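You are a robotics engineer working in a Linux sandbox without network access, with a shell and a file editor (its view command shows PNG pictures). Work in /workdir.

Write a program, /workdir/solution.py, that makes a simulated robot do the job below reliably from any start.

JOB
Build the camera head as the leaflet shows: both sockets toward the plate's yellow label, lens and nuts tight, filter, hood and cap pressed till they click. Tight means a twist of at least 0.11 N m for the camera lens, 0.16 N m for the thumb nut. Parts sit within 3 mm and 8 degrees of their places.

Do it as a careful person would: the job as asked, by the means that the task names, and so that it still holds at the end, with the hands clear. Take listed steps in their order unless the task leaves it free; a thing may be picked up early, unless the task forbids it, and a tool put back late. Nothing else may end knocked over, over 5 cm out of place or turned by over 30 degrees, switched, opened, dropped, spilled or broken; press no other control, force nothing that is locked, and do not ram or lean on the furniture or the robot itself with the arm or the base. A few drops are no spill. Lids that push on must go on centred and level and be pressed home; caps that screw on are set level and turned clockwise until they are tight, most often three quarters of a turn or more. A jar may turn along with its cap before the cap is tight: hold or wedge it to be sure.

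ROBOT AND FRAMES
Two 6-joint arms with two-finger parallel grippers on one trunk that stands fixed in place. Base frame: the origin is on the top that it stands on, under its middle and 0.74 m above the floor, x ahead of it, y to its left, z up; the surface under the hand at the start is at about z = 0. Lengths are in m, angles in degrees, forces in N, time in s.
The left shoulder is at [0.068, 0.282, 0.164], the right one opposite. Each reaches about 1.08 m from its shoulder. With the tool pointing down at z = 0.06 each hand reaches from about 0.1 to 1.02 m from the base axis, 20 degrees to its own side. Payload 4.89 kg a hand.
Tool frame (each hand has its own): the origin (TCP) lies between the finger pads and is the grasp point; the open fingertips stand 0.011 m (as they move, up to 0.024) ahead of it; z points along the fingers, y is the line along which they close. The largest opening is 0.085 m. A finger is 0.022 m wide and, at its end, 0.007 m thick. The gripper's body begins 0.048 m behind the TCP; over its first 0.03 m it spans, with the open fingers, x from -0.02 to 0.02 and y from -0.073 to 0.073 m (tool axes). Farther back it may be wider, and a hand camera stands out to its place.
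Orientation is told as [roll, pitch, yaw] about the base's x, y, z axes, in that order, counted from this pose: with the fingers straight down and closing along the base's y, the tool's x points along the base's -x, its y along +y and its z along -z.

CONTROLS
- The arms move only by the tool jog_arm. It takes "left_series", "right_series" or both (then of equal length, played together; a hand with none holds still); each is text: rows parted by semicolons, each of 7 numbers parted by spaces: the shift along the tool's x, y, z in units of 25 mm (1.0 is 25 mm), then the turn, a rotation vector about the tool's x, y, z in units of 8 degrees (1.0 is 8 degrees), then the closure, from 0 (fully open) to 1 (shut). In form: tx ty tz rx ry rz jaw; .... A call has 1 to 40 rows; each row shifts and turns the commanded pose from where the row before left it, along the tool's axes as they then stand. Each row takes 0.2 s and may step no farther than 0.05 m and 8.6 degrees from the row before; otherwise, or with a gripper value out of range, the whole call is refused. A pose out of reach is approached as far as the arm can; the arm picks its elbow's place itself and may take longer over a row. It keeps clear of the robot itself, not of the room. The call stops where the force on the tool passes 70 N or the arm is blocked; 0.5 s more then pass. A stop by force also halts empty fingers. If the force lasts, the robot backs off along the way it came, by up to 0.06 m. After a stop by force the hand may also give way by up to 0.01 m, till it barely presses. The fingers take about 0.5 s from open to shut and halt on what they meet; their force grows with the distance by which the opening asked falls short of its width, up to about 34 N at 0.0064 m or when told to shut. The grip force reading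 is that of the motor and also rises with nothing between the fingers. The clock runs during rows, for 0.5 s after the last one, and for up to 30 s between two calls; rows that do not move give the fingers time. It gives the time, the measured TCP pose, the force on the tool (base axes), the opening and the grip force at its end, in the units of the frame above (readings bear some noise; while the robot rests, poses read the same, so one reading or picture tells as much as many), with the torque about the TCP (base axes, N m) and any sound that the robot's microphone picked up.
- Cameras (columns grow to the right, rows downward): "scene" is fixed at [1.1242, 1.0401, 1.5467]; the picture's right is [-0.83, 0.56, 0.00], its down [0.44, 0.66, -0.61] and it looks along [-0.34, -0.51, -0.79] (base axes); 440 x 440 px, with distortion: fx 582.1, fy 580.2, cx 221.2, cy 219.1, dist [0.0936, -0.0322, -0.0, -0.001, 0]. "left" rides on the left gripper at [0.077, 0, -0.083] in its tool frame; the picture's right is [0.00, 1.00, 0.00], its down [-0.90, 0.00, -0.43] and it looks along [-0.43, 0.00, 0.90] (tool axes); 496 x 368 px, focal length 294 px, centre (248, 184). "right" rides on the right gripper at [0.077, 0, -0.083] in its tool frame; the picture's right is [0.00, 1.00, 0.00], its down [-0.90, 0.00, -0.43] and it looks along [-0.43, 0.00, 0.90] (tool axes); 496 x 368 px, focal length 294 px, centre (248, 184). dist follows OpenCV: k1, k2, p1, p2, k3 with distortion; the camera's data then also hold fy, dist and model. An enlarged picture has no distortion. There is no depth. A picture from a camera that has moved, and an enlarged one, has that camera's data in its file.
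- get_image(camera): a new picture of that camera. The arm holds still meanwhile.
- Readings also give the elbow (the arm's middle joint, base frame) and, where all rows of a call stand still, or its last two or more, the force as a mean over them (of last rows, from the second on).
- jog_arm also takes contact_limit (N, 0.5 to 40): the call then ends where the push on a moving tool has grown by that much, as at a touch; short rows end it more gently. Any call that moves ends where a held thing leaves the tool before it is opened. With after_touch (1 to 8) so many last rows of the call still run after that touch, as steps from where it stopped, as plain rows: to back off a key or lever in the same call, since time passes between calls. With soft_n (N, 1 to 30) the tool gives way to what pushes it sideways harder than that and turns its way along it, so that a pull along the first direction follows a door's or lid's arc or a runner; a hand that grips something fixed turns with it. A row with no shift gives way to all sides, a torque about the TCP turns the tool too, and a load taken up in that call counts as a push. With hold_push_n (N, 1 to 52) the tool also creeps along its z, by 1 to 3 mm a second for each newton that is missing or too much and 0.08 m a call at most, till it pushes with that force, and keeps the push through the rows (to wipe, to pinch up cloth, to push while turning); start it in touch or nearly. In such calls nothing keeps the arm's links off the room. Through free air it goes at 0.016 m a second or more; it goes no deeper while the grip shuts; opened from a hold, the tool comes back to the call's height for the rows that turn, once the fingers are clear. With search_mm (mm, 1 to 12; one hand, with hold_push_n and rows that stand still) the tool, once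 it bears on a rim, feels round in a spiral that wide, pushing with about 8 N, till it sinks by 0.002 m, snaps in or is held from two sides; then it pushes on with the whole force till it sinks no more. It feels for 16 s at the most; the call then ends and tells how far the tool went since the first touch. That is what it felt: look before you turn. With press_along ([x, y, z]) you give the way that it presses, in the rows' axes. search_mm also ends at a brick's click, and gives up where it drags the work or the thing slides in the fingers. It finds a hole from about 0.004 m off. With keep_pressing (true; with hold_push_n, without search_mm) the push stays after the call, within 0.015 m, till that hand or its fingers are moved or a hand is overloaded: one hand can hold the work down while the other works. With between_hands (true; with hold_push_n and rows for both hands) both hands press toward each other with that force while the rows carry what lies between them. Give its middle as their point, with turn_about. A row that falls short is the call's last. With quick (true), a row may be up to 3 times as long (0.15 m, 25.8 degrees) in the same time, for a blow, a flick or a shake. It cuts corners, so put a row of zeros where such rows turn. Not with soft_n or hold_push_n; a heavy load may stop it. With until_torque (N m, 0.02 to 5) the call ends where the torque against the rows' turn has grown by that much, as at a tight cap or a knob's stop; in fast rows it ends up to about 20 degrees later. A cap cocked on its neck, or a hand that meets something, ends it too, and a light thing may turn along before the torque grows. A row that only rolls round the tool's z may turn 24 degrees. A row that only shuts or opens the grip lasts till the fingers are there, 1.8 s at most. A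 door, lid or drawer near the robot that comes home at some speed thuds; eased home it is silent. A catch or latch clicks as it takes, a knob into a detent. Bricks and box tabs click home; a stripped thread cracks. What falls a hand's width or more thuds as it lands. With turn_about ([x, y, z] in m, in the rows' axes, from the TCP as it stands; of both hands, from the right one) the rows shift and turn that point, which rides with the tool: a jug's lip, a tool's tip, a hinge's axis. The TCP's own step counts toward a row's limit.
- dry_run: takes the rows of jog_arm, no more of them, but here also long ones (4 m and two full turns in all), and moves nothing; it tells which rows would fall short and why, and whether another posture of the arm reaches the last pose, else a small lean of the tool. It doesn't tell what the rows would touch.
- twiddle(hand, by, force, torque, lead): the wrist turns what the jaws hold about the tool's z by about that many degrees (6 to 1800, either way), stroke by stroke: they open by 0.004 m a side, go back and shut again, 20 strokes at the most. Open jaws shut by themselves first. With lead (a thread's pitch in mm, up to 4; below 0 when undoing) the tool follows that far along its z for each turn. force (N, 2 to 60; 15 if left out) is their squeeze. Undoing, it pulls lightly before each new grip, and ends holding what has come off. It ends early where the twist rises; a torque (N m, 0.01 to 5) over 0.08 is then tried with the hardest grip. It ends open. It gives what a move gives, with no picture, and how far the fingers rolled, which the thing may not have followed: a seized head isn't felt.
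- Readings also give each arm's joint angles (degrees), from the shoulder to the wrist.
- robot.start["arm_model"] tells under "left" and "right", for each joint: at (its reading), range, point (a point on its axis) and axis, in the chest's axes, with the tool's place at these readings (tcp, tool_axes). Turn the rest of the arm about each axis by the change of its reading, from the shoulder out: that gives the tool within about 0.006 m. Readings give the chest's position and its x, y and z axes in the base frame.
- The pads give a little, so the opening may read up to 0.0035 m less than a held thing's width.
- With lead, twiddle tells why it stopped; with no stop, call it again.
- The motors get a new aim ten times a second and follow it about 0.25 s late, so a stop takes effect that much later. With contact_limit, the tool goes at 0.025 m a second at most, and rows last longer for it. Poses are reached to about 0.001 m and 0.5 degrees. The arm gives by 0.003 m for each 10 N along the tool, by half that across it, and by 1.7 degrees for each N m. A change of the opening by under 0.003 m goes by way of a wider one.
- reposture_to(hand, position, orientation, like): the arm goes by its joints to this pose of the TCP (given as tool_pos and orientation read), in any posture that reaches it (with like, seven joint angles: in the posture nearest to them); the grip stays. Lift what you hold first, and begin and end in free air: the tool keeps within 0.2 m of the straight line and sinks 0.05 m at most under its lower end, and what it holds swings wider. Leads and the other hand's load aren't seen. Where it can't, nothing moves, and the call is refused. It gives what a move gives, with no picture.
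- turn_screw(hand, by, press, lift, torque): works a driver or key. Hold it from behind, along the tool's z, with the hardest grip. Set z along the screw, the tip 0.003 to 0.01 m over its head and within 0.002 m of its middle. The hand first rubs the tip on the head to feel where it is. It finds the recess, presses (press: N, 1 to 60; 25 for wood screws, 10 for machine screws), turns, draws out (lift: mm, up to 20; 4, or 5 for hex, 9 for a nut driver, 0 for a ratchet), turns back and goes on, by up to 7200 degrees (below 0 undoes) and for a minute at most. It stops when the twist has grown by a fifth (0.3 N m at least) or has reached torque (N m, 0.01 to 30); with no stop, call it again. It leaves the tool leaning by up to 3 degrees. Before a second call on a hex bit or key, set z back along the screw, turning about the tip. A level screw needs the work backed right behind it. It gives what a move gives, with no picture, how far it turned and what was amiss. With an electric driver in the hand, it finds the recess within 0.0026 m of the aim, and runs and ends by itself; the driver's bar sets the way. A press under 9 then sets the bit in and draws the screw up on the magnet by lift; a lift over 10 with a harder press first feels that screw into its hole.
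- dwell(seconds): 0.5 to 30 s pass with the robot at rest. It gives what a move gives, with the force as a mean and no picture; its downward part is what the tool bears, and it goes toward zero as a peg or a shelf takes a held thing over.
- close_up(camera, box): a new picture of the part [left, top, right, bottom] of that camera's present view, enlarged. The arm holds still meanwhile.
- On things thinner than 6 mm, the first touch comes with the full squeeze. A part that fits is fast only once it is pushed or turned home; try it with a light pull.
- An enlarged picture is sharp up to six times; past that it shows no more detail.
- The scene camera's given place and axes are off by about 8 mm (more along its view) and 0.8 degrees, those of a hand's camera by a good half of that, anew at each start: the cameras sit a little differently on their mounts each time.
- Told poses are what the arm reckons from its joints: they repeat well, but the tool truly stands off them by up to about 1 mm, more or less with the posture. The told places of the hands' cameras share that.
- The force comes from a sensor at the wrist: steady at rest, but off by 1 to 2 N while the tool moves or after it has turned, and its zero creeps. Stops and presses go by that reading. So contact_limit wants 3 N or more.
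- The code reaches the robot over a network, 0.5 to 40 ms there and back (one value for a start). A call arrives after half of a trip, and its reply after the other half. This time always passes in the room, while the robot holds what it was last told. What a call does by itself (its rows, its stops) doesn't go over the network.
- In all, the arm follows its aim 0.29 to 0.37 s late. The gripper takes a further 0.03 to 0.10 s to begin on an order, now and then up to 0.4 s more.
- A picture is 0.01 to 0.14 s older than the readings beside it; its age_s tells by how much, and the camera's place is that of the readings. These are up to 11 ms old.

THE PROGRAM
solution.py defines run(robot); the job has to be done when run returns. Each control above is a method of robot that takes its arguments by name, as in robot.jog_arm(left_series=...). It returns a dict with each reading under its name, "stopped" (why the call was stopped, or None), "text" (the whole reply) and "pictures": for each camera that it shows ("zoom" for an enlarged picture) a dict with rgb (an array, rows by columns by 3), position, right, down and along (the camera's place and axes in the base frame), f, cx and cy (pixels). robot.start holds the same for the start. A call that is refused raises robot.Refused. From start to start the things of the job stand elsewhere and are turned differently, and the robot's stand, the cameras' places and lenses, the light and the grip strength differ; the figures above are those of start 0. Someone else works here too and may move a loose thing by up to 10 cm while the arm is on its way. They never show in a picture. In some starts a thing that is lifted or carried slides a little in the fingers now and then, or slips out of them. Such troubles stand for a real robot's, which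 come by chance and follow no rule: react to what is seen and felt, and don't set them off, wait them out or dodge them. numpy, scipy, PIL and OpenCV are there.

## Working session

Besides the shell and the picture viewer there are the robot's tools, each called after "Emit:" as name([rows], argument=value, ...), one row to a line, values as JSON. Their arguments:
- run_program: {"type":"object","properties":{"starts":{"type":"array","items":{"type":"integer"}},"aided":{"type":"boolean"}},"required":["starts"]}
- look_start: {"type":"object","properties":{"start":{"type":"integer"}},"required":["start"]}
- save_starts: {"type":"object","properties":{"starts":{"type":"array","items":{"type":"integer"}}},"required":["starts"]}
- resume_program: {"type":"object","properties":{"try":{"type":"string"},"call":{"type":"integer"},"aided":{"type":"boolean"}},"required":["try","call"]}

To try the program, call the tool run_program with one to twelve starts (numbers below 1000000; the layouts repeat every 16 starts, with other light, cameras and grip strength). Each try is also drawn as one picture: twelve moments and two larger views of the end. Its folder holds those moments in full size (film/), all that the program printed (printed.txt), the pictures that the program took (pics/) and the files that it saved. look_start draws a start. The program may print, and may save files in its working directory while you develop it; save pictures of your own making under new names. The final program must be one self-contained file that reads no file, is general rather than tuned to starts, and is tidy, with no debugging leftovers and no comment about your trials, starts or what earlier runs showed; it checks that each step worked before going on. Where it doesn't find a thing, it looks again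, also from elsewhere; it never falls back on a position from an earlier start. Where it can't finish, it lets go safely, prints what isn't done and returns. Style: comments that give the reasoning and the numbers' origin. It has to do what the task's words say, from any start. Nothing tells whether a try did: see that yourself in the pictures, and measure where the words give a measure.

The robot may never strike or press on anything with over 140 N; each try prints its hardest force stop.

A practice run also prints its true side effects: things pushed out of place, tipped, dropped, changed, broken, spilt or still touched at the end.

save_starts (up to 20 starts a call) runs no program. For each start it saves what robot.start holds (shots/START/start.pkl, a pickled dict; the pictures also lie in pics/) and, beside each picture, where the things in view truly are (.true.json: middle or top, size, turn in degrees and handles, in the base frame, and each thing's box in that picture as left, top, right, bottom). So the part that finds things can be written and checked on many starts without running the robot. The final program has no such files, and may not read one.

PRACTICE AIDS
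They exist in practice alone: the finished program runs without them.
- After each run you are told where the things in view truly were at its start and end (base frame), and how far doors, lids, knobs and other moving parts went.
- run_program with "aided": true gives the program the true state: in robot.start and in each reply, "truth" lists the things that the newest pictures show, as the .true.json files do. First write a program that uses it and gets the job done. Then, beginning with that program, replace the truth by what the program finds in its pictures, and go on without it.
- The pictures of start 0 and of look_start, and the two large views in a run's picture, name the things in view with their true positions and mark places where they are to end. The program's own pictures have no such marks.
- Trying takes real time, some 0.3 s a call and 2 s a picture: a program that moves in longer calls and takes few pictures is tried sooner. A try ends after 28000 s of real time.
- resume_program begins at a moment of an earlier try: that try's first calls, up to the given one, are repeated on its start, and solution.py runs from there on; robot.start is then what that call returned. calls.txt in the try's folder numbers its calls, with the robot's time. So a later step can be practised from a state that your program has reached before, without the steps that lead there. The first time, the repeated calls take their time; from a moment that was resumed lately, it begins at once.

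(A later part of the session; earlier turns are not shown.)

```bash
cd /workdir && cat src/c_hand.py src/d_cal.py src/e_grip.py
```

```text
# ---------------------------------------------------------------- the hands

FINGERS_DOWN = np.diag([-1.0, 1.0, -1.0])
_LEAN = np.radians(25.5)                  # the hand camera's told place and axes in the tool frame
HAND_CAMERA = Pose([0.077, 0, -0.083], [[0, -np.cos(_LEAN), -np.sin(_LEAN)], [1, 0, 0],
                                        [0, -np.sin(_LEAN), np.cos(_LEAN)]])
# From the arm model: the last two axes cross behind the TCP and beside the arm's plane; the arm spans 0.82 m.
WRIST, WRIST_ASIDE, WRIST_LINK = np.array([0, 0, -0.242]), 0.134, 0.1
HOUSING = 0.07                            # how far the wrist joints' housings reach from their middles
WRIST_END = 172.0                         # degrees either way; the joint itself ends at 175
SHUT = 1.0


def tool(p, yaw=0.0):
    """A tool pose with the fingers straight down."""
    return Pose(p, spin(yaw) @ FINGERS_DOWN)


def tool_yaw(pose):
    return Pose(R=pose.R @ FINGERS_DOWN).yaw


def closure(opening):
    """The jaw value for an opening in mm."""
    return float(np.clip(1 - opening / 85, 0, 1))


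def tip_ahead(opening):
    """How far (mm) the fingertips stand ahead of the TCP: each finger swings on a 57 mm link."""
    return np.sqrt(57.15 ** 2 - (opening / 2 - 5.4) ** 2) - 32.6


class Setback(Exception):
    """A step went wrong in a way that another try may mend."""


class Hand:
    def __init__(self, robot, side, readings):
        self.robot, self.side, self.readings = robot, side, readings
        self.sign = 1 if side == "left" else -1
        self.shoulder = np.add(readings["chest position"], readings["arm_model"][side]["point"][0])
        self.jaw = closure(self.opening)
        self.mount = Pose()
        self.offsets = []
        self.gains = np.ones(3)
        self.heard = ""
        self.overview = None        # a wide view of its half of the mat
        self.focal, self.size = 294.0, np.array([496, 368])
        self.aim = self.reading     # the commanded pose: rows start from it, not from the noisy reading

    def read(self, name):
        return np.array(self.readings[f"{self.side}_{name}"], float)

    def call(self, control, **arguments):
        try:
            reply = getattr(self.robot, control)(**arguments)
        except self.robot.Refused as refusal:
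            raise Setback(f"{control} was refused: {refusal}") from refusal
        self.readings.update(reply)
        self.heard += "".join(line for line in reply["text"].splitlines() if line.startswith("heard"))
        return reply

    @property
    def reading(self):
        R = Rotation.from_euler("xyz", self.read("orientation"), degrees=True).as_matrix()
        return Pose(self.read("tool_pos"), R @ FINGERS_DOWN)

    @property
    def offset(self):
        """The pictures place the tool up to 1 mm off the readings; all planning is done in their frame."""
        return np.median(self.offsets[-9:], 0) if self.offsets else np.zeros(3)

    @property
    def pose(self):
        return self.reading.shifted(self.offset)

    @property
    def opening(self):
        return float(self.read("opening")) / MM

    def azimuth(self, pose):
        """The heading of the arm's plane at a tool pose."""
        dx, dy, _ = pose(WRIST) - self.shoulder
        return np.degrees(np.arctan2(dy, dx) + self.sign * np.arcsin(min(1, WRIST_ASIDE / np.hypot(dx, dy))))

    def link(self, pose):
        """The direction of the link between the first two wrist joints; it shrinks toward a singular pose."""
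        return np.cross(pose.R[:, 2], heading(self.azimuth(pose) + 90))

    def wrist(self, pose):
        """The last joint's angle at a pose, counter-clockwise from above."""
        x, y, _ = self.link(pose) @ pose.R
        return np.degrees(np.arctan2(-y, -x))

    def housings(self, pose):
        """The middles of the wrist joints' housings, from the tool to the forearm's end."""
        link = self.link(pose)
        bend = pose(WRIST) - WRIST_LINK * link / np.linalg.norm(link)
        return np.array([pose(WRIST), bend, bend + self.sign * WRIST_ASIDE * heading(self.azimuth(pose) + 90)])

    def reaches(self, pose, wrist=WRIST_END - 5):
        """Whether the arm gets there clear of its limits, of singular poses and of the table."""
        housings = self.housings(pose)
        return (abs(self.wrist(pose)) < wrist and np.linalg.norm(self.link(pose)) > 0.45
                and 0.22 < np.linalg.norm(housings[2] - self.shoulder) < 0.79 and housings[:, 2].min() > HOUSING + 0.01)

    def rows(self, start, goal, step, jaw):
        """Rows along the straight line, turning the way that the wrist's range allows."""
        roll = tool_yaw(goal) - tool_yaw(start)
        needed = self.wrist(goal) + self.azimuth(goal) - self.wrist(start) - self.azimuth(start)
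        roll += 360 * round((needed - roll) / 360)
        lean = Rotation.from_matrix(start.R.T @ spin(-roll) @ goal.R).as_rotvec()
        n = int(max(np.linalg.norm(goal.p - start.p) / step, np.hypot(roll, np.degrees(np.linalg.norm(lean))) / 8)) + 1
        poses = [Pose(start.p + (goal.p - start.p) * t, spin(roll * t) @ start.R @ turn(lean * t))
                 for t in np.linspace(0, 1, n + 1)]
        steps = [a.inv() @ b for a, b in zip(poses, poses[1:])]
        return [[*(d.p / 0.025), *(Rotation.from_matrix(d.R).as_rotvec(degrees=True) / 8), jaw] for d in steps]

    def jog(self, rows, **options):
        """Plays rows; returns why they were stopped, or None."""
        for first in range(0, len(rows), 40):
            some = rows[first:first + 40]
            text = ";".join(" ".join(f"{v:.5f}" for v in row) for row in some)
            stopped = self.call("jog_arm", **{f"{self.side}_series": text}, **options)["stopped"]
            start, self.jaw = self.aim, some[-1][6]
            for row in some:
                self.aim = self.aim @ Pose(np.multiply(row[:3], 0.025), turn(np.radians(row[3:6]) * 8))
            if stopped and "contact_limit" in options:      # the aim stays on its line, as far as the tool got
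                way = self.aim.p - start.p
                self.aim = self.aim.shifted(way * ((self.reading.p - self.aim.p) @ way) / (way @ way))
            elif stopped:
                self.aim = self.reading
            if stopped:
                return stopped

    def mend_aim(self):
        """In free air the tool scatters by 0.2 mm round its aim, so each reading mends a part of the estimate."""
        miss = np.r_[self.reading.p - self.aim.p, Rotation.from_matrix(self.reading.R @ self.aim.R.T).as_rotvec()]
        self.aim = self.aim.nudged(miss * (0.3 if np.linalg.norm(miss[:3]) < 2 * MM else 1))

    def move(self, *goals, step=0.04, jaw=None, **options):
        """Goes through the goals in straight lines; the fingers go to `jaw` once the first goal is passed."""
        path, jaws = [self.aim.shifted(self.offset), *goals], [self.jaw] + [self.jaw if jaw is None else jaw] * len(goals)
        return self.jog([row for a, b, jaw in zip(path, goals, jaws) for row in self.rows(a, b, step, jaw)], **options)

    def still(self, n=1, jaw=None, **options):
        return self.jog([[0] * 6 + [self.jaw if jaw is None else jaw]] * n, **options)

    def look(self, at=None, size=None):
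        """A picture from this hand; with `at`, enlarged to show about `size` (mm) round that point."""
        if at is None:
            picture = self.call("get_image", camera=self.side)["pictures"][self.side]
            self.focal, self.size = picture["f"], np.array(picture["rgb"].shape[1::-1])
        else:
            d = (self.pose @ HAND_CAMERA @ self.mount).inv()(at)
            half = self.size / 2 / np.clip(self.size[1] * np.linalg.norm(d) / (self.focal * size * MM), 1.05, 6)
            middle = np.clip(self.size / 2 + self.focal * d[:2] / d[2], half, self.size - half)
            box = [int(round(v)) for v in (*(middle - half), *(middle + half))]
            picture = self.call("close_up", camera=self.side, box=box)["pictures"]["zoom"]
        gains = mat_balance(picture["rgb"])
        self.gains = self.gains if gains is None else gains
        view = View(picture, self.gains, self.mount)
        self.offsets.append((view.told @ HAND_CAMERA.inv()).p - self.read("tool_pos"))
        return view

    def look_at(self, part, pose, margin=22):
        return self.look(pose(UP * 0.6 * part.height * MM), 2 * part.radius + part.height / 2 + margin)


# ---------------------------------------------------------------- the hand cameras' true places

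def vantage(x, y, z):
    """The tool pose that puts the hand camera at a point, with the fingers tipped out of the way below it."""
    R = turn([0, np.radians(16), 0]) @ FINGERS_DOWN
    return Pose(np.array([x, y, z]) - R @ HAND_CAMERA.p, R)


def calibrate(hand, plate):
    """Fits the camera's mount and the plate together to four views of the empty plate.

    Turning the wrist between the views tells an error of the mount from one of the plate's place.
    Returns the plate's pose, or None if the views do not agree on it.
    """
    outline = np.vstack([LABEL, RIM, NEST])
    views, poses = [], []
    for yaw, x, y, z in ((0, 0, 70, 200), (-100, 10, 0, 180), (80, 10, 0, 180), (0, 10, -40, 180)):
        yaw, y = yaw * hand.sign, y * hand.sign
        hand.move(tool(plate.p * [1, 1, 0] + spin(yaw) @ [x, y, z] * MM, yaw))
        view = hand.look_at(PLATE, plate, 18)
        guess, _ = sight(view, PLATE, plate.p * [1, 1, 0], 0.03)
        if guess is None:
            return None
        pose, _ = fit_pose([view], PLATE.outline, guess, (5, 5, 8, 1, 1, 3), (5, 3, 1.5))
        pose, _ = fit_pose([view], lambda eye: outline, pose, (5, 5, 8, 1, 1, 3), (1.5, 1, 0.7))
        views.append(view)
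        poses.append(pose)
    start = upright(poses[0].p * [1, 1, 0], poses[0].yaw)
    corners = np.array([0.07 * heading(a) + 0.014 * UP for a in range(0, 360, 90)])
    # The mount is off by some 6 mm and 0.6 degrees; the plate lies flat on the table.
    spread = np.array([6 * MM] * 3 + [np.radians(0.6)] * 3 + [0.02, 0.02, 0.7 * MM, 0.002, 0.002, 0.05])

    def mismatch(x):
        mount = Pose().nudged(x[:6])
        errors = [((view.told @ mount @ view.camera.inv() @ pose)(corners) - start.nudged(x[6:])(corners)).ravel()
                  for view, pose in zip(views, poses)]
        return np.concatenate(errors + [0.5 * MM * x / spread]) / MM

    rough = least_squares(mismatch, np.zeros(12), x_scale=spread).x
    mount, start = Pose().nudged(rough[:6]), start.nudged(rough[6:])
    x, share = fit_edges(views, lambda eye: outline,
                         lambda x, view: (start.nudged(x[6:]), view.told @ mount.nudged(x[:6])), spread, (2, 1, 0.7))
    log("calibrate", hand.side, mount.nudged(x[:6]), start.nudged(x[6:]), share)
    if share < 0.75:
        return None
    hand.mount, plate = mount.nudged(x[:6]), start.nudged(x[6:])
    return upright(plate.p * [1, 1, 0], plate.yaw)


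# ---------------------------------------------------------------- gripping

GAP = 8.0                 # mm more than a part's width: several times the error of sight and arm


def grips(part):
    """The tool poses, in the part's frame, that can hold it."""
    height = (part.tips + tip_ahead(part.width)) * MM * UP
    if part.by_wall:      # between the lugs, but not on the socket
        return [tool(WALL * heading(a) + height, a + side)
                for a in ((120, 240) if part is RING else (0, 120, 240)) for side in (90, -90)]
    return [tool(height, yaw) for yaw in range(0, 360, 90 if part.marks else 10)]


@cache
def hull(opening):
    """Points that fill the gripper and the room between its fingers, in the tool frame."""
    tip, half = tip_ahead(opening), opening / 2
    # Pads, fingers, knuckles, body, camera and flange: extent along x, half width, extent along z, spacing.
    boxes = ((-11, 11, half + 7, tip - 6, tip, 5), (-11, 11, half + 14, tip - 30, tip - 6, 7),
             (-16, 16, half + 32, -48, tip - 30, 9), (-20, 20, 73, -80, -48, 12),
             (-55, 100, 45, -130, -75, 18), (-45, 45, 45, -200, -130, 25))
    return MM * np.vstack([grid(*[np.linspace(a, b, int((b - a) / step) + 2) for a, b in ((x0, x1), (-y, y), (z0, z1))])
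                           for x0, x1, y, z0, z1, step in boxes])


def gaps(hand, pose, opening, posts):
    """The gap (mm) between the hand and each of some posts (x, y, radius, bottom, top; mm)."""
    x, y, z = np.vstack([pose(hull(opening)), hand.housings(pose)]).T[..., None] / MM
    gap = np.maximum(np.hypot(x - posts[:, 0], y - posts[:, 1]) - posts[:, 2], np.maximum(z - posts[:, 4], posts[:, 3] - z))
    gap[-3:] -= HOUSING / MM
    return gap.min(0)


def crowding(gap):
    """A cost that grows as gaps fall under 12 mm."""
    return (np.maximum(0, 12 - gap) ** 2).sum() / 12


def grips_askew(part, pose):
    """Grips across a part that lies at `pose`, from all sides: (tool's axes in its frame, swing, TCPs, overlaps).

    The swing is the angle (degrees) about the pads from the upright grip. The overlap is the length
    (mm) of the line of contact that lies 2.5 mm inside the pads.
    """
    if part.by_wall:
        for grip in grips(part):
            for aside in (-20, 0, 20):
                yield spin(aside) @ grip.R, 0, (spin(aside) @ grip.p)[None], np.array([12])
        return
    main, tip = part.solids[0], tip_ahead(part.width)
    level = np.degrees(np.arctan2(pose.R[2, 1], pose.R[2, 0]))      # at this yaw the fingers close level
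    heights, depths = grid(np.linspace(main.z0, main.z1, 9), (2, 3.5, 5, 7, 9, 12, 16)).T
    contact = np.arange(main.z0 + 0.5, main.z1)[:, None] * UP
    for yaw, swing in grid(span(0, 270, 90) if part.marks else level + span(0, 345, 15), span(-180, 175, 5)):
        R = tool(MIDDLE, yaw).R @ turn([0, np.radians(swing), 0])
        _, sideways, down = (pose.R @ R)[2]
        if down < -0.4 and abs(sideways) < 0.55:
            places = heights[:, None] * UP - (tip - depths)[:, None] * R[:, 2]
            x, _, z = np.moveaxis((contact - places[:, None]) @ R, 2, 0)
            yield R, swing, places * MM, ((np.abs(x) < 9) & (z < tip - 2.5) & (z > tip - 30)).sum(1)


def regrips(part, pose):
    """Ways to take a part that lies askew and set it down nearer to upright: [(merit, grip, rest)], best first.

    `grip` is the tool's pose in the part's frame, `rest` the part's pose on the mat. The table lets the
    tool lean by some 110 degrees in all, so a part that is upside down goes onto its side first.
    """
    points, fingers, ways = cloud(part, 3)[0], hull(part.width + GAP), []
    for R, swing, places, overlaps in grips_askew(part, pose):
        taking = pose.R @ R
        over_table = (pose(places)[:, 2] + (fingers @ taking[2]).min()) / MM
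        for quarters in (0, 1, -1, 2):
            lean = wrap(swing + 90 * quarters)
            if abs(lean) > 80:
                continue
            setting = FINGERS_DOWN @ turn([0, np.radians(lean), 0])
            rest = Pose(-UP * (points @ (setting @ R.T)[2]).min(), setting @ R.T)
            if part is CAMERA and rest(part.middle)[2] > 0.03:      # it would stand on its socket
                continue
            over_mat = (rest(places)[:, 2] + (fingers @ setting[2]).min()) / MM
            # Progress counts most, then a full grip and room under the fingers, then a small lean.
            merit = (-100 * (quarters % 2 if part.reversible else abs(quarters)) + np.minimum(overlaps, 12)
                     + 2 * np.minimum(over_table, 3) + 2 * np.minimum(over_mat, 3)
                     - (np.degrees(np.arccos(-taking[2, 2])) ** 2 + lean ** 2) / 900
                     - np.linalg.norm(places - part.middle, axis=1) / MM / 30)
            merit[(overlaps < 4) | (np.minimum(over_table, over_mat) < 1.2)] = -np.inf
            ways += [(merit[i], Pose(places[i], R), rest) for i in np.argsort(-merit)[:12:2] if merit[i] > -np.inf]
    return sorted(ways, key=lambda way: -way[0])


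def in_the_way(part, grip):
    """Whether some of the part would meet the palm, or a finger before the pads close."""
    x, y, z = grip.inv()(cloud(part, 3)[0]).T / MM
    fingers = (np.abs(x) < 14) & (np.abs(y) > part.width / 2 + 1) & (z < tip_ahead(part.width) + 3)
    return not part.by_wall and (fingers | (np.abs(x) < 25) & (z < -42)).any()


def slid(part, held, x):
    """A held part's pose in the tool frame after a shift x[:3] and a turn x[3:] about the pads."""
    if part.by_wall:      # a curved wall that slides along the pads turns the ring about its own axis
        held, x = held @ upright(MIDDLE, np.degrees(x[0] / WALL)), np.r_[0, x[1:]]
    pads = Pose([0, 0, 0.018])
    return pads @ Pose().nudged(x) @ pads.inv() @ held


def measure_hold(hand, part, held):
    """Looks how a part lies in the fingers now: its pose in the tool frame, or None if it does not show.

    One view tells little along its own line, so a slide is believed only if it fits clearly better.
    """
    view = hand.look_at(part, hand.pose @ held, 24)
    frame = view.told @ HAND_CAMERA.inv()

    def fit(start, spread):
        spread = np.r_[np.multiply(spread[:3], MM), np.radians(spread[3:])]
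        x, share = fit_edges([view], part.outline, lambda x, _: (frame @ slid(part, held, start + x), view.camera),
                             spread, (1.2, 0.7, 0.4))
        return share, start + x

    same = fit(np.zeros(6), (0.3, 0.3, 0.3, 0.2, 0.3, 0.2))
    # The pads leave it free to shift in their plane and to swing about their normal.
    swings = span(-12, 12, 1.5 if part.by_wall or part is TUBE else 4)
    starts = [np.array([x * MM, 0, z * MM, 0, np.radians(swing), 0])
              for x, swing, z in grid(span(-9, 9, 1.5), swings, span(-7.5, 12, 1.5))]
    scores = scan(view, part.outline, [frame @ slid(part, held, start) for start in starts], 0.7)
    moved = max((fit(starts[i], (3, 0.4, 3, 0.5, 4, 0.3)) for i in np.argsort(-scores)[:5]), key=lambda f: f[0])
    share, x = moved if moved[0] > same[0] + 0.12 else same
    log("hold", part.name, "same", same[0], same[1] / [MM, MM, MM, .01745, .01745, .01745], "moved", moved[0], moved[1] / [MM, MM, MM, .01745, .01745, .01745])
    return slid(part, held, x) if share > 0.3 else None
```

```bash
cd /workdir && sed -n 1,340p src/f_job.py
```

```text
# ---------------------------------------------------------------- the bench

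SURE = 0.6                # quality of a sighting: true parts reach 0.7 or more, look-alikes about 0.5
TOUCH = 5.0               # N: clear of the sensor's 2 N, and half of what pushes a part through the fingers
TRAVEL = 0.2              # m: at this height the empty fingers pass 30 mm over the finished head
BETWEEN = 0.1             # m: the y that parts the two hands' halves of the mat
FENCE = span(-0.24, 0.48, 0.04)       # m: the leaflet stands somewhere across these y, and leans back


@dataclass(eq=False)
class Thing:
    part: Part
    pose: Pose = None         # where it stands upright; None while that is unknown
    seen: np.ndarray = None   # where it was when it got lost
    fitted: bool = False

    def lose(self, where):
        self.pose, self.seen = None, where


class Bench:
    """What is known of the table, and how the hands get about on it, look round and carry things."""

    def __init__(self, robot):
        readings = dict(robot.start)
        self.left, self.right = Hand(robot, "left", readings), Hand(robot, "right", readings)
        self.plate = Thing(PLATE)
        self.things = [Thing(part) for part, _ in STEPS]
        self.fence = np.full(len(FENCE), 0.28)           # how far forward the leaflet's foot may be
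        self.rack = []                                   # as posts
        self.surveyor = None                             # the hand that measured the plate last
        self.load = self.held = self.carrier = None      # the thing in a hand, its pose there, that hand
        self.failed = []                                 # tool poses at which a grip came to nothing

    # ------------------------------------------------------------ getting about

    def known(self, but=None):
        return [t for t in (self.plate, *self.things) if t.pose is not None and t not in (but, self.load)]

    def posts(self, but=None):
        """All that stands on the table, as upright cylinders (x, y, radius, bottom, top; mm)."""
        posts = [(x, y, solid.radius, z + solid.z0, z + solid.z1) for thing in self.known(but)
                 for solid in thing.part.solids if solid.z1 > solid.z0
                 for x, y, z in [thing.pose(np.r_[solid.at, 0] * MM) / MM]]
        leaflet = [(x - 25 - back, y, 28, 0, top) for x, y in zip(self.fence / MM, FENCE / MM)
                   for back, top in ((0, 80), (20, 160), (40, 300))]
        return np.array(posts + self.rack + leaflet)

    def other(self, hand):
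        return self.right if hand is self.left else self.left

    def nearer(self, place):
        return self.left if place[1] > BETWEEN else self.right

    def travel(self, hand, goal, jaw=None):
        """Up, across and down; a load passes 20 mm over the studs and the hood."""
        level, here = TRAVEL, hand.pose
        if hand is self.carrier:
            points = self.held(cloud(self.load.part, 3)[0])
            level = (max(131, self.load.part.entry) + 20) * MM - min((points @ pose.R[2]).min() for pose in (here, goal))
            level = max(level, 0.17)
        path = [pose.shifted(UP * max(0, level - pose.p[2])) for pose in (here, goal)]
        stopped = hand.move(*path, goal, step=0.03, jaw=jaw)
        self.check_load()
        if stopped:
            raise Setback(f"the {hand.side} arm was stopped: {stopped}")
        hand.mend_aim()

    def park(self, hand):
        """Out of the other arm's way, where the camera overlooks this hand's half of the mat and the plate."""
        rest = vantage(0.49, BETWEEN + 0.33 * hand.sign, 0.5)
        if np.linalg.norm(hand.pose.p - rest.p) > 0.01:
            self.travel(hand, rest, jaw=0)

    def use(self, hand):
        self.park(self.other(hand))
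        return hand

    def overlooks(self, first):
        """Takes the hands in turn to one place after another, and yields each with a wide view from there."""
        for x, aside, z in ((0.49, 0.33, 0.5), (0.6, 0.12, 0.42), (0.42, 0.2, 0.42), (0.42, 0.48, 0.42)):
            for hand in (first, self.other(first)):
                self.travel(self.use(hand), vantage(x, BETWEEN + aside * hand.sign, z), jaw=0)
                yield hand, hand.look()

    # ------------------------------------------------------------ the first look round

    def prepare(self):
        self.find_plate()
        for hand in (self.left, self.right):
            for _ in range(3):
                self.travel(self.use(hand), tool(self.plate.pose.p + [0, 0.07 * hand.sign, TRAVEL]), jaw=0)
                plate = calibrate(hand, self.plate.pose)
                if plate is not None:
                    break
                self.find_plate()
            else:
                raise Setback(f"the {hand.side} camera's pictures do not agree on the plate")
            self.plate.pose = plate
        for hand in (self.right, self.left):
            self.park(hand)
            hand.overview = hand.look()
            self.spot_parts(hand, hand.overview)
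        for hand in (self.right, self.left):
            self.spot_leaflet(hand.overview)
        tubes = sorted((t.pose.p[:2] / MM for t in self.known() if t.part is TUBE), key=lambda place: place[1])
        if tubes:       # their rack is a bar 36 mm wide with a short peg for each
            self.rack = ([(*place, 3.5, 0, 32) for place in tubes]
                         + [(*(tubes[0] + t * (tubes[-1] - tubes[0])), 20, 0, TUBE.stand) for t in span(-0.1, 1.1, 0.1)])

    def spot_parts(self, hand, view):
        """Seeks the parts that stand upright in a wide view, and proves each in a close one."""
        # The nuts have no colour to tell them by, so they come last, when all else is accounted for.
        for part in sorted({part for part, _ in STEPS}, key=lambda part: (part is NUT, -part.radius, part.name)):
            lost = [t for t in self.things if t.part is part and t.pose is None]
            under = view.camera.p * [1, 1, 0] + part.stand * MM * UP
            around = np.array([(part.radius + 25) * MM * heading(a) for a in range(0, 360, 10)])
            tries = len(lost) + 2
            for score, place in search(view, part.zones, under, (0.25, 0.4), max(1, part.radius / 25) * MM):
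                free = all(np.linalg.norm((t.pose.p - place)[:2]) / MM > 0.7 * t.part.radius + part.radius
                           for t in self.known())
                on_mat = view.sample("mat", place * [1, 1, 0] + around).mean() > 0.35
                if lost and tries and score > 0.55 and free and on_mat:
                    tries -= 1
                    pose, quality = sight(hand.look_at(part, upright(place), 40), part, place, 0.015)
                    log("spot", part.name, score, pose, quality)
                    if quality > SURE:
                        lost.pop(0).pose = pose

    def spot_leaflet(self, view):
        """Moves the fence forward wherever something unknown covers the mat at the near edge of the view."""
        self.hide_things(view, self.known())
        for i, y in enumerate(FENCE):
            places = grid(span(0.28, 0.38, 0.005), [y], [0])
            places = places[view.inside(view.pixels(places))]
            covered = places[np.cumprod(view.sample("mat", places) < 0.5) > 0] if len(places) else []
            if len(covered) and covered[0, 0] < 0.31:
                beside = slice(max(0, i - 1), i + 2)
                self.fence[beside] = np.maximum(self.fence[beside], covered[-1, 0] + 0.005)
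        log("fence", self.fence / MM)

    # ------------------------------------------------------------ the plate

    def find_plate(self):
        for hand, view in self.overlooks(self.right):
            for _, place in search(view, PLATE.zones, view.camera.p * [1, 1, 0], (0.25, 0.4), 3 * MM)[:2]:
                pose, quality = sight(hand.look_at(PLATE, upright(place), 40), PLATE, place, 0.015)
                log("find plate", pose, quality)
                if quality > 0.45:
                    return self.move_plate(pose)
        raise Setback("the plate is nowhere to be seen")

    def move_plate(self, pose):
        pose = upright(pose.p * [1, 1, 0], pose.yaw)
        for thing in self.things:
            if thing.fitted:
                thing.pose = pose @ self.plate.pose.inv() @ thing.pose
        self.plate.pose = pose

    def view_plate(self, hand):
        """Measures the plate from beside the label, where no fitted part hides it."""
        for _ in range(3):
            plate = self.plate.pose
            self.travel(self.use(hand), tool(plate([0.06, 0, TRAVEL + 0.02]), plate.yaw - 90 * hand.sign), jaw=0)
            pose, share = settle(hand.look_at(PLATE, plate, 10), PLATE, plate, 4.5)
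            log("plate", pose, share)
            if share > 0.35:      # the finished head leaves half of the outline in sight
                self.surveyor = hand
                return self.move_plate(pose)
            self.find_plate()
        raise Setback("the plate cannot be measured")

    def watch_plate(self, hand):
        """The resting hand checks that nobody has moved the plate while `hand` was on its way."""
        view = self.other(hand).look_at(PLATE, self.plate.pose, 10)
        pose, share = settle(view, PLATE, self.plate.pose)
        log("watch", pose, share)
        if share < 0.12 or np.linalg.norm(pose.p - self.plate.pose.p) > 5 * MM:
            self.surveyor = None
            raise Setback("the plate is not where it was")

    # ------------------------------------------------------------ lost parts

    def hide_things(self, view, things):
        hide(view, np.vstack([thing.pose(cloud(thing.part, 3)[0]) for thing in things]), 2.4)

    def mask(self, view, things):
        """The view with these things, the leaflet and the hand's own fingers left out."""
        self.hide_things(view, things)
        y, z = grid(span(FENCE[0], FENCE[-1], 0.01), span(0, 0.25, 0.01)).T
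        hide(view, np.column_stack([np.interp(y, FENCE, self.fence) - 0.008 - 0.3 * z, y, z]), 8)
        fingers = hull(85)[(np.abs(hull(85)[:, 1]) > 0.04) & (hull(85)[:, 2] > -0.05)]
        hide(view, (view.told @ HAND_CAMERA.inv())(fingers), 6)
        return view

    def examine(self, part, place):
        """Looks at a place from three sides for a part in any pose: (pose, quality)."""
        hand, posts = self.use(self.nearer(place)), self.posts()
        inward = (self.plate.pose.p - place) * [1, 1, 0]
        poses = [tool(place - back * heading(yaw) + UP * (TRAVEL - place[2] / 2), yaw)
                 for yaw in range(0, 360, 15) for back in (0.07, 0, -0.07)]
        poses = [pose for pose in poses if hand.reaches(pose) and gaps(hand, pose, 85, posts).min() > 12]

        def merit(pose):
            """Far from the eyes already chosen, but not where the head may block the view."""
            eye = pose(HAND_CAMERA.p)
            across = max(0, (eye - place) @ inward / (inward @ inward + 1e-6)) * (np.linalg.norm(inward) < 0.13)
            return min(np.linalg.norm(eye - other) for other in eyes) - 0.1 * across

        eyes, chosen, views = [place + 0.27 * UP], [], []
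        while poses and len(chosen) < 3:
            chosen.append(max(poses, key=merit))
            eyes = [pose(HAND_CAMERA.p) for pose in chosen]
        # On top of the head the part is seen against the fitted ones, so only its own kind is masked there.
        things = [t for t in self.known() if place[2] < 0.05 or t.part is part or t is self.plate]
        for pose in sorted(chosen, key=hand.wrist):
            self.travel(hand, pose, jaw=0)
            views.append(self.mask(hand.look(place, part.size + 60), things))
        found = locate(views, part, place) if views else (None, 0)
        log("examine", part.name, place / MM, *found)
        return found

    def find(self, thing):
        """The pose of a lost thing, however it lies."""
        part, seen = thing.part, self.plate.pose.p if thing.seen is None else thing.seen
        best, tried = (None, SURE - 0.1), []
        for n, (_, view) in enumerate(self.overlooks(self.nearer(seen))):
            places = suspects(self.mask(view, self.known()), part, seen)
            if n == 1 and self.things[0].fitted:      # it may also have come to rest on the head
                top = max(t.pose.p[2] + t.part.height * MM for t in self.things if t.fitted)
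                places += [self.plate.pose(at + top * UP) for at in [MIDDLE] + [0.75 * stud for stud in STUDS]]
            for place in places:
                if all(np.linalg.norm(place - other) > 0.015 for other in tried):
                    tried.append(place)
                    best = max(best, self.examine(part, place), key=lambda found: found[1])
                    if best[1] > SURE + 0.05:
                        return best[0]
            if n % 2 and best[0] is not None:
                return best[0]
        raise Setback(f"the {part.name} is nowhere to be seen")

    def stand_up(self, thing):
        """Finds a lost thing and handles it until it stands upright where the fingers can take it."""
        part, pose = thing.part, self.find(thing)
        for _ in range(5):
            hand, posts = self.nearer(pose.p), self.posts()
            stand = min((0, part.stand), key=lambda z: abs(pose.p[2] / MM - z))
            standing = upright(pose.p * [1, 1, 0] + stand * MM * UP, pose.yaw)
            if (pose.tilt < 5 and np.linalg.norm(standing.p - pose.p) < 3 * MM and
                    any(gaps(hand, standing @ grip, part.width + GAP, posts).min() > 5 for grip in grips(part))):
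                thing.pose = standing
                return
            thing.lose(pose(part.middle))
            self.regrip(thing, pose)
            pose, quality = self.examine(part, thing.seen)
            if quality < SURE - 0.1:
                pose = self.find(thing)
        raise Setback(f"the {part.name} will not stand upright")

    def way_in(self, hand, goal, opening, posts):
        """The direction from which the fingers can come to a pose, and the gaps on that way; or None."""
        if not hand.reaches(goal, 160) or any(np.allclose(goal.R, other.R, atol=0.3) and
                                              np.allclose(goal.p, other.p, atol=0.01) for other in self.failed):
            return None
        near = gaps(hand, goal, opening, posts)
        solid = posts * [1, 1, 1, 0, 1]       # what overhangs is in the way from above
        for back in (UP, -goal.R[:, 2]) if near.min() > 1 else ():
            gap = np.minimum(near, gaps(hand, goal.shifted(0.05 * (back if back is not UP else MIDDLE)), opening, solid))
            if gap.min() > 1:
                return back, gap

    def regrip(self, thing, pose):
        """Takes a thing that lies askew or hemmed in and sets it on the open mat, as near upright as may be."""
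        part, posts, plan = thing.part, self.posts(), (-np.inf,)
        opening = part.width + GAP + 2
        hands = [hand for hand in (self.left, self.right) if (pose.p[1] - BETWEEN) * hand.sign > -0.08]
        for merit, grip, rest in regrips(part, pose):
            if merit < plan[0]:
                break
            for hand in hands if not in_the_way(part, grip) else ():
                way = self.way_in(hand, pose @ grip, opening, posts)
                if way and merit - crowding(way[1]) > plan[0] and (room := self.room(hand, part, rest, grip, pose.p)):
                    plan = merit - crowding(way[1]), hand, grip, way[0], room
        if len(plan) == 1:
            raise Setback(f"the fingers cannot get at the {part.name}")
        _, hand, grip, back, room = plan
        goal = pose @ grip
        log("regrip", part.name, plan[0], hand.side, "lean", 180 - goal.tilt, 180 - room.tilt, "tilt", pose.tilt, (room @ grip.inv()).tilt, "room", room.p / MM, "wrist", hand.wrist(goal), hand.wrist(room))
        self.failed.append(goal)
        self.travel(self.use(hand), goal.shifted(0.06 * back), jaw=closure(opening))
        if hand.move(goal, step=0.004, contact_limit=TOUCH):      # at the very end this is the table
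            hand.move(hand.pose.shifted(MM * back))
        taken = np.linalg.norm(hand.pose.p - goal.p) < 5 * MM
        if taken:
            hand.still(2, jaw=SHUT)
            taken = abs(hand.opening - part.width) < 4
        if taken:
            self.load, self.held, self.carrier = thing, Pose(R=grip.R.T) @ Pose(-grip.p), hand
            caught = hand.move(goal.shifted(0.06 * back), step=0.006, contact_limit=12)
            self.check_load()
            if not caught:
                self.failed.pop()
                return self.put_down(room)
            hand.move(goal, step=0.004, contact_limit=TOUCH)
            self.let_go()
        hand.still(jaw=closure(opening))
        hand.move(goal.shifted(0.06 * back), step=0.02)
        raise Setback(f"the {part.name} could not be taken up")

    # ------------------------------------------------------------ carrying

    def check_load(self):
        thing, hand = self.load, self.carrier
        if thing and hand.opening < thing.part.width - 4:
            hand.still(3)
            if hand.opening > 3:
                raise Setback(f"the {thing.part.name} has swung round in the fingers")
            thing.lose(hand.pose.p)
            self.load = self.held = self.carrier = None
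            raise Setback(f"the {thing.part.name} slipped out of the fingers")

    def let_go(self):
        # Inside the ring light there is room for only 5 mm before the finger meets the filter.
        hand, thing = self.carrier, self.load
        thing.lose((hand.pose @ self.held)(thing.part.middle))
        self.load = self.held = self.carrier = None
        hand.still(jaw=closure(thing.part.width + (4 if thing.part.by_wall else GAP)))

    def rise(self, hand):
        hand.move(hand.pose.shifted(max(0.02, TRAVEL - hand.pose.p[2]) * UP), step=0.02)

    def room(self, hand, part, rest, grip, near):
        """A tool pose that sets a part down as `rest` on bare mat, far from other things and the edge; or None."""
        posts, view = self.posts(), hand.overview
        spots = grid(span(0.38, 0.58, 0.025), BETWEEN + hand.sign * span(0.1, 0.6, 0.025), [0])
        around = spots[:, None] + [r * heading(a) for r in (0.03, 0.06, 0.09) for a in range(0, 360, 30)]
        uv = view.pixels(around)
        bare = np.maximum(view.sample("mat", around), (np.abs(uv - view.centre) < view.centre).all(-1) & ~view.inside(uv))
```

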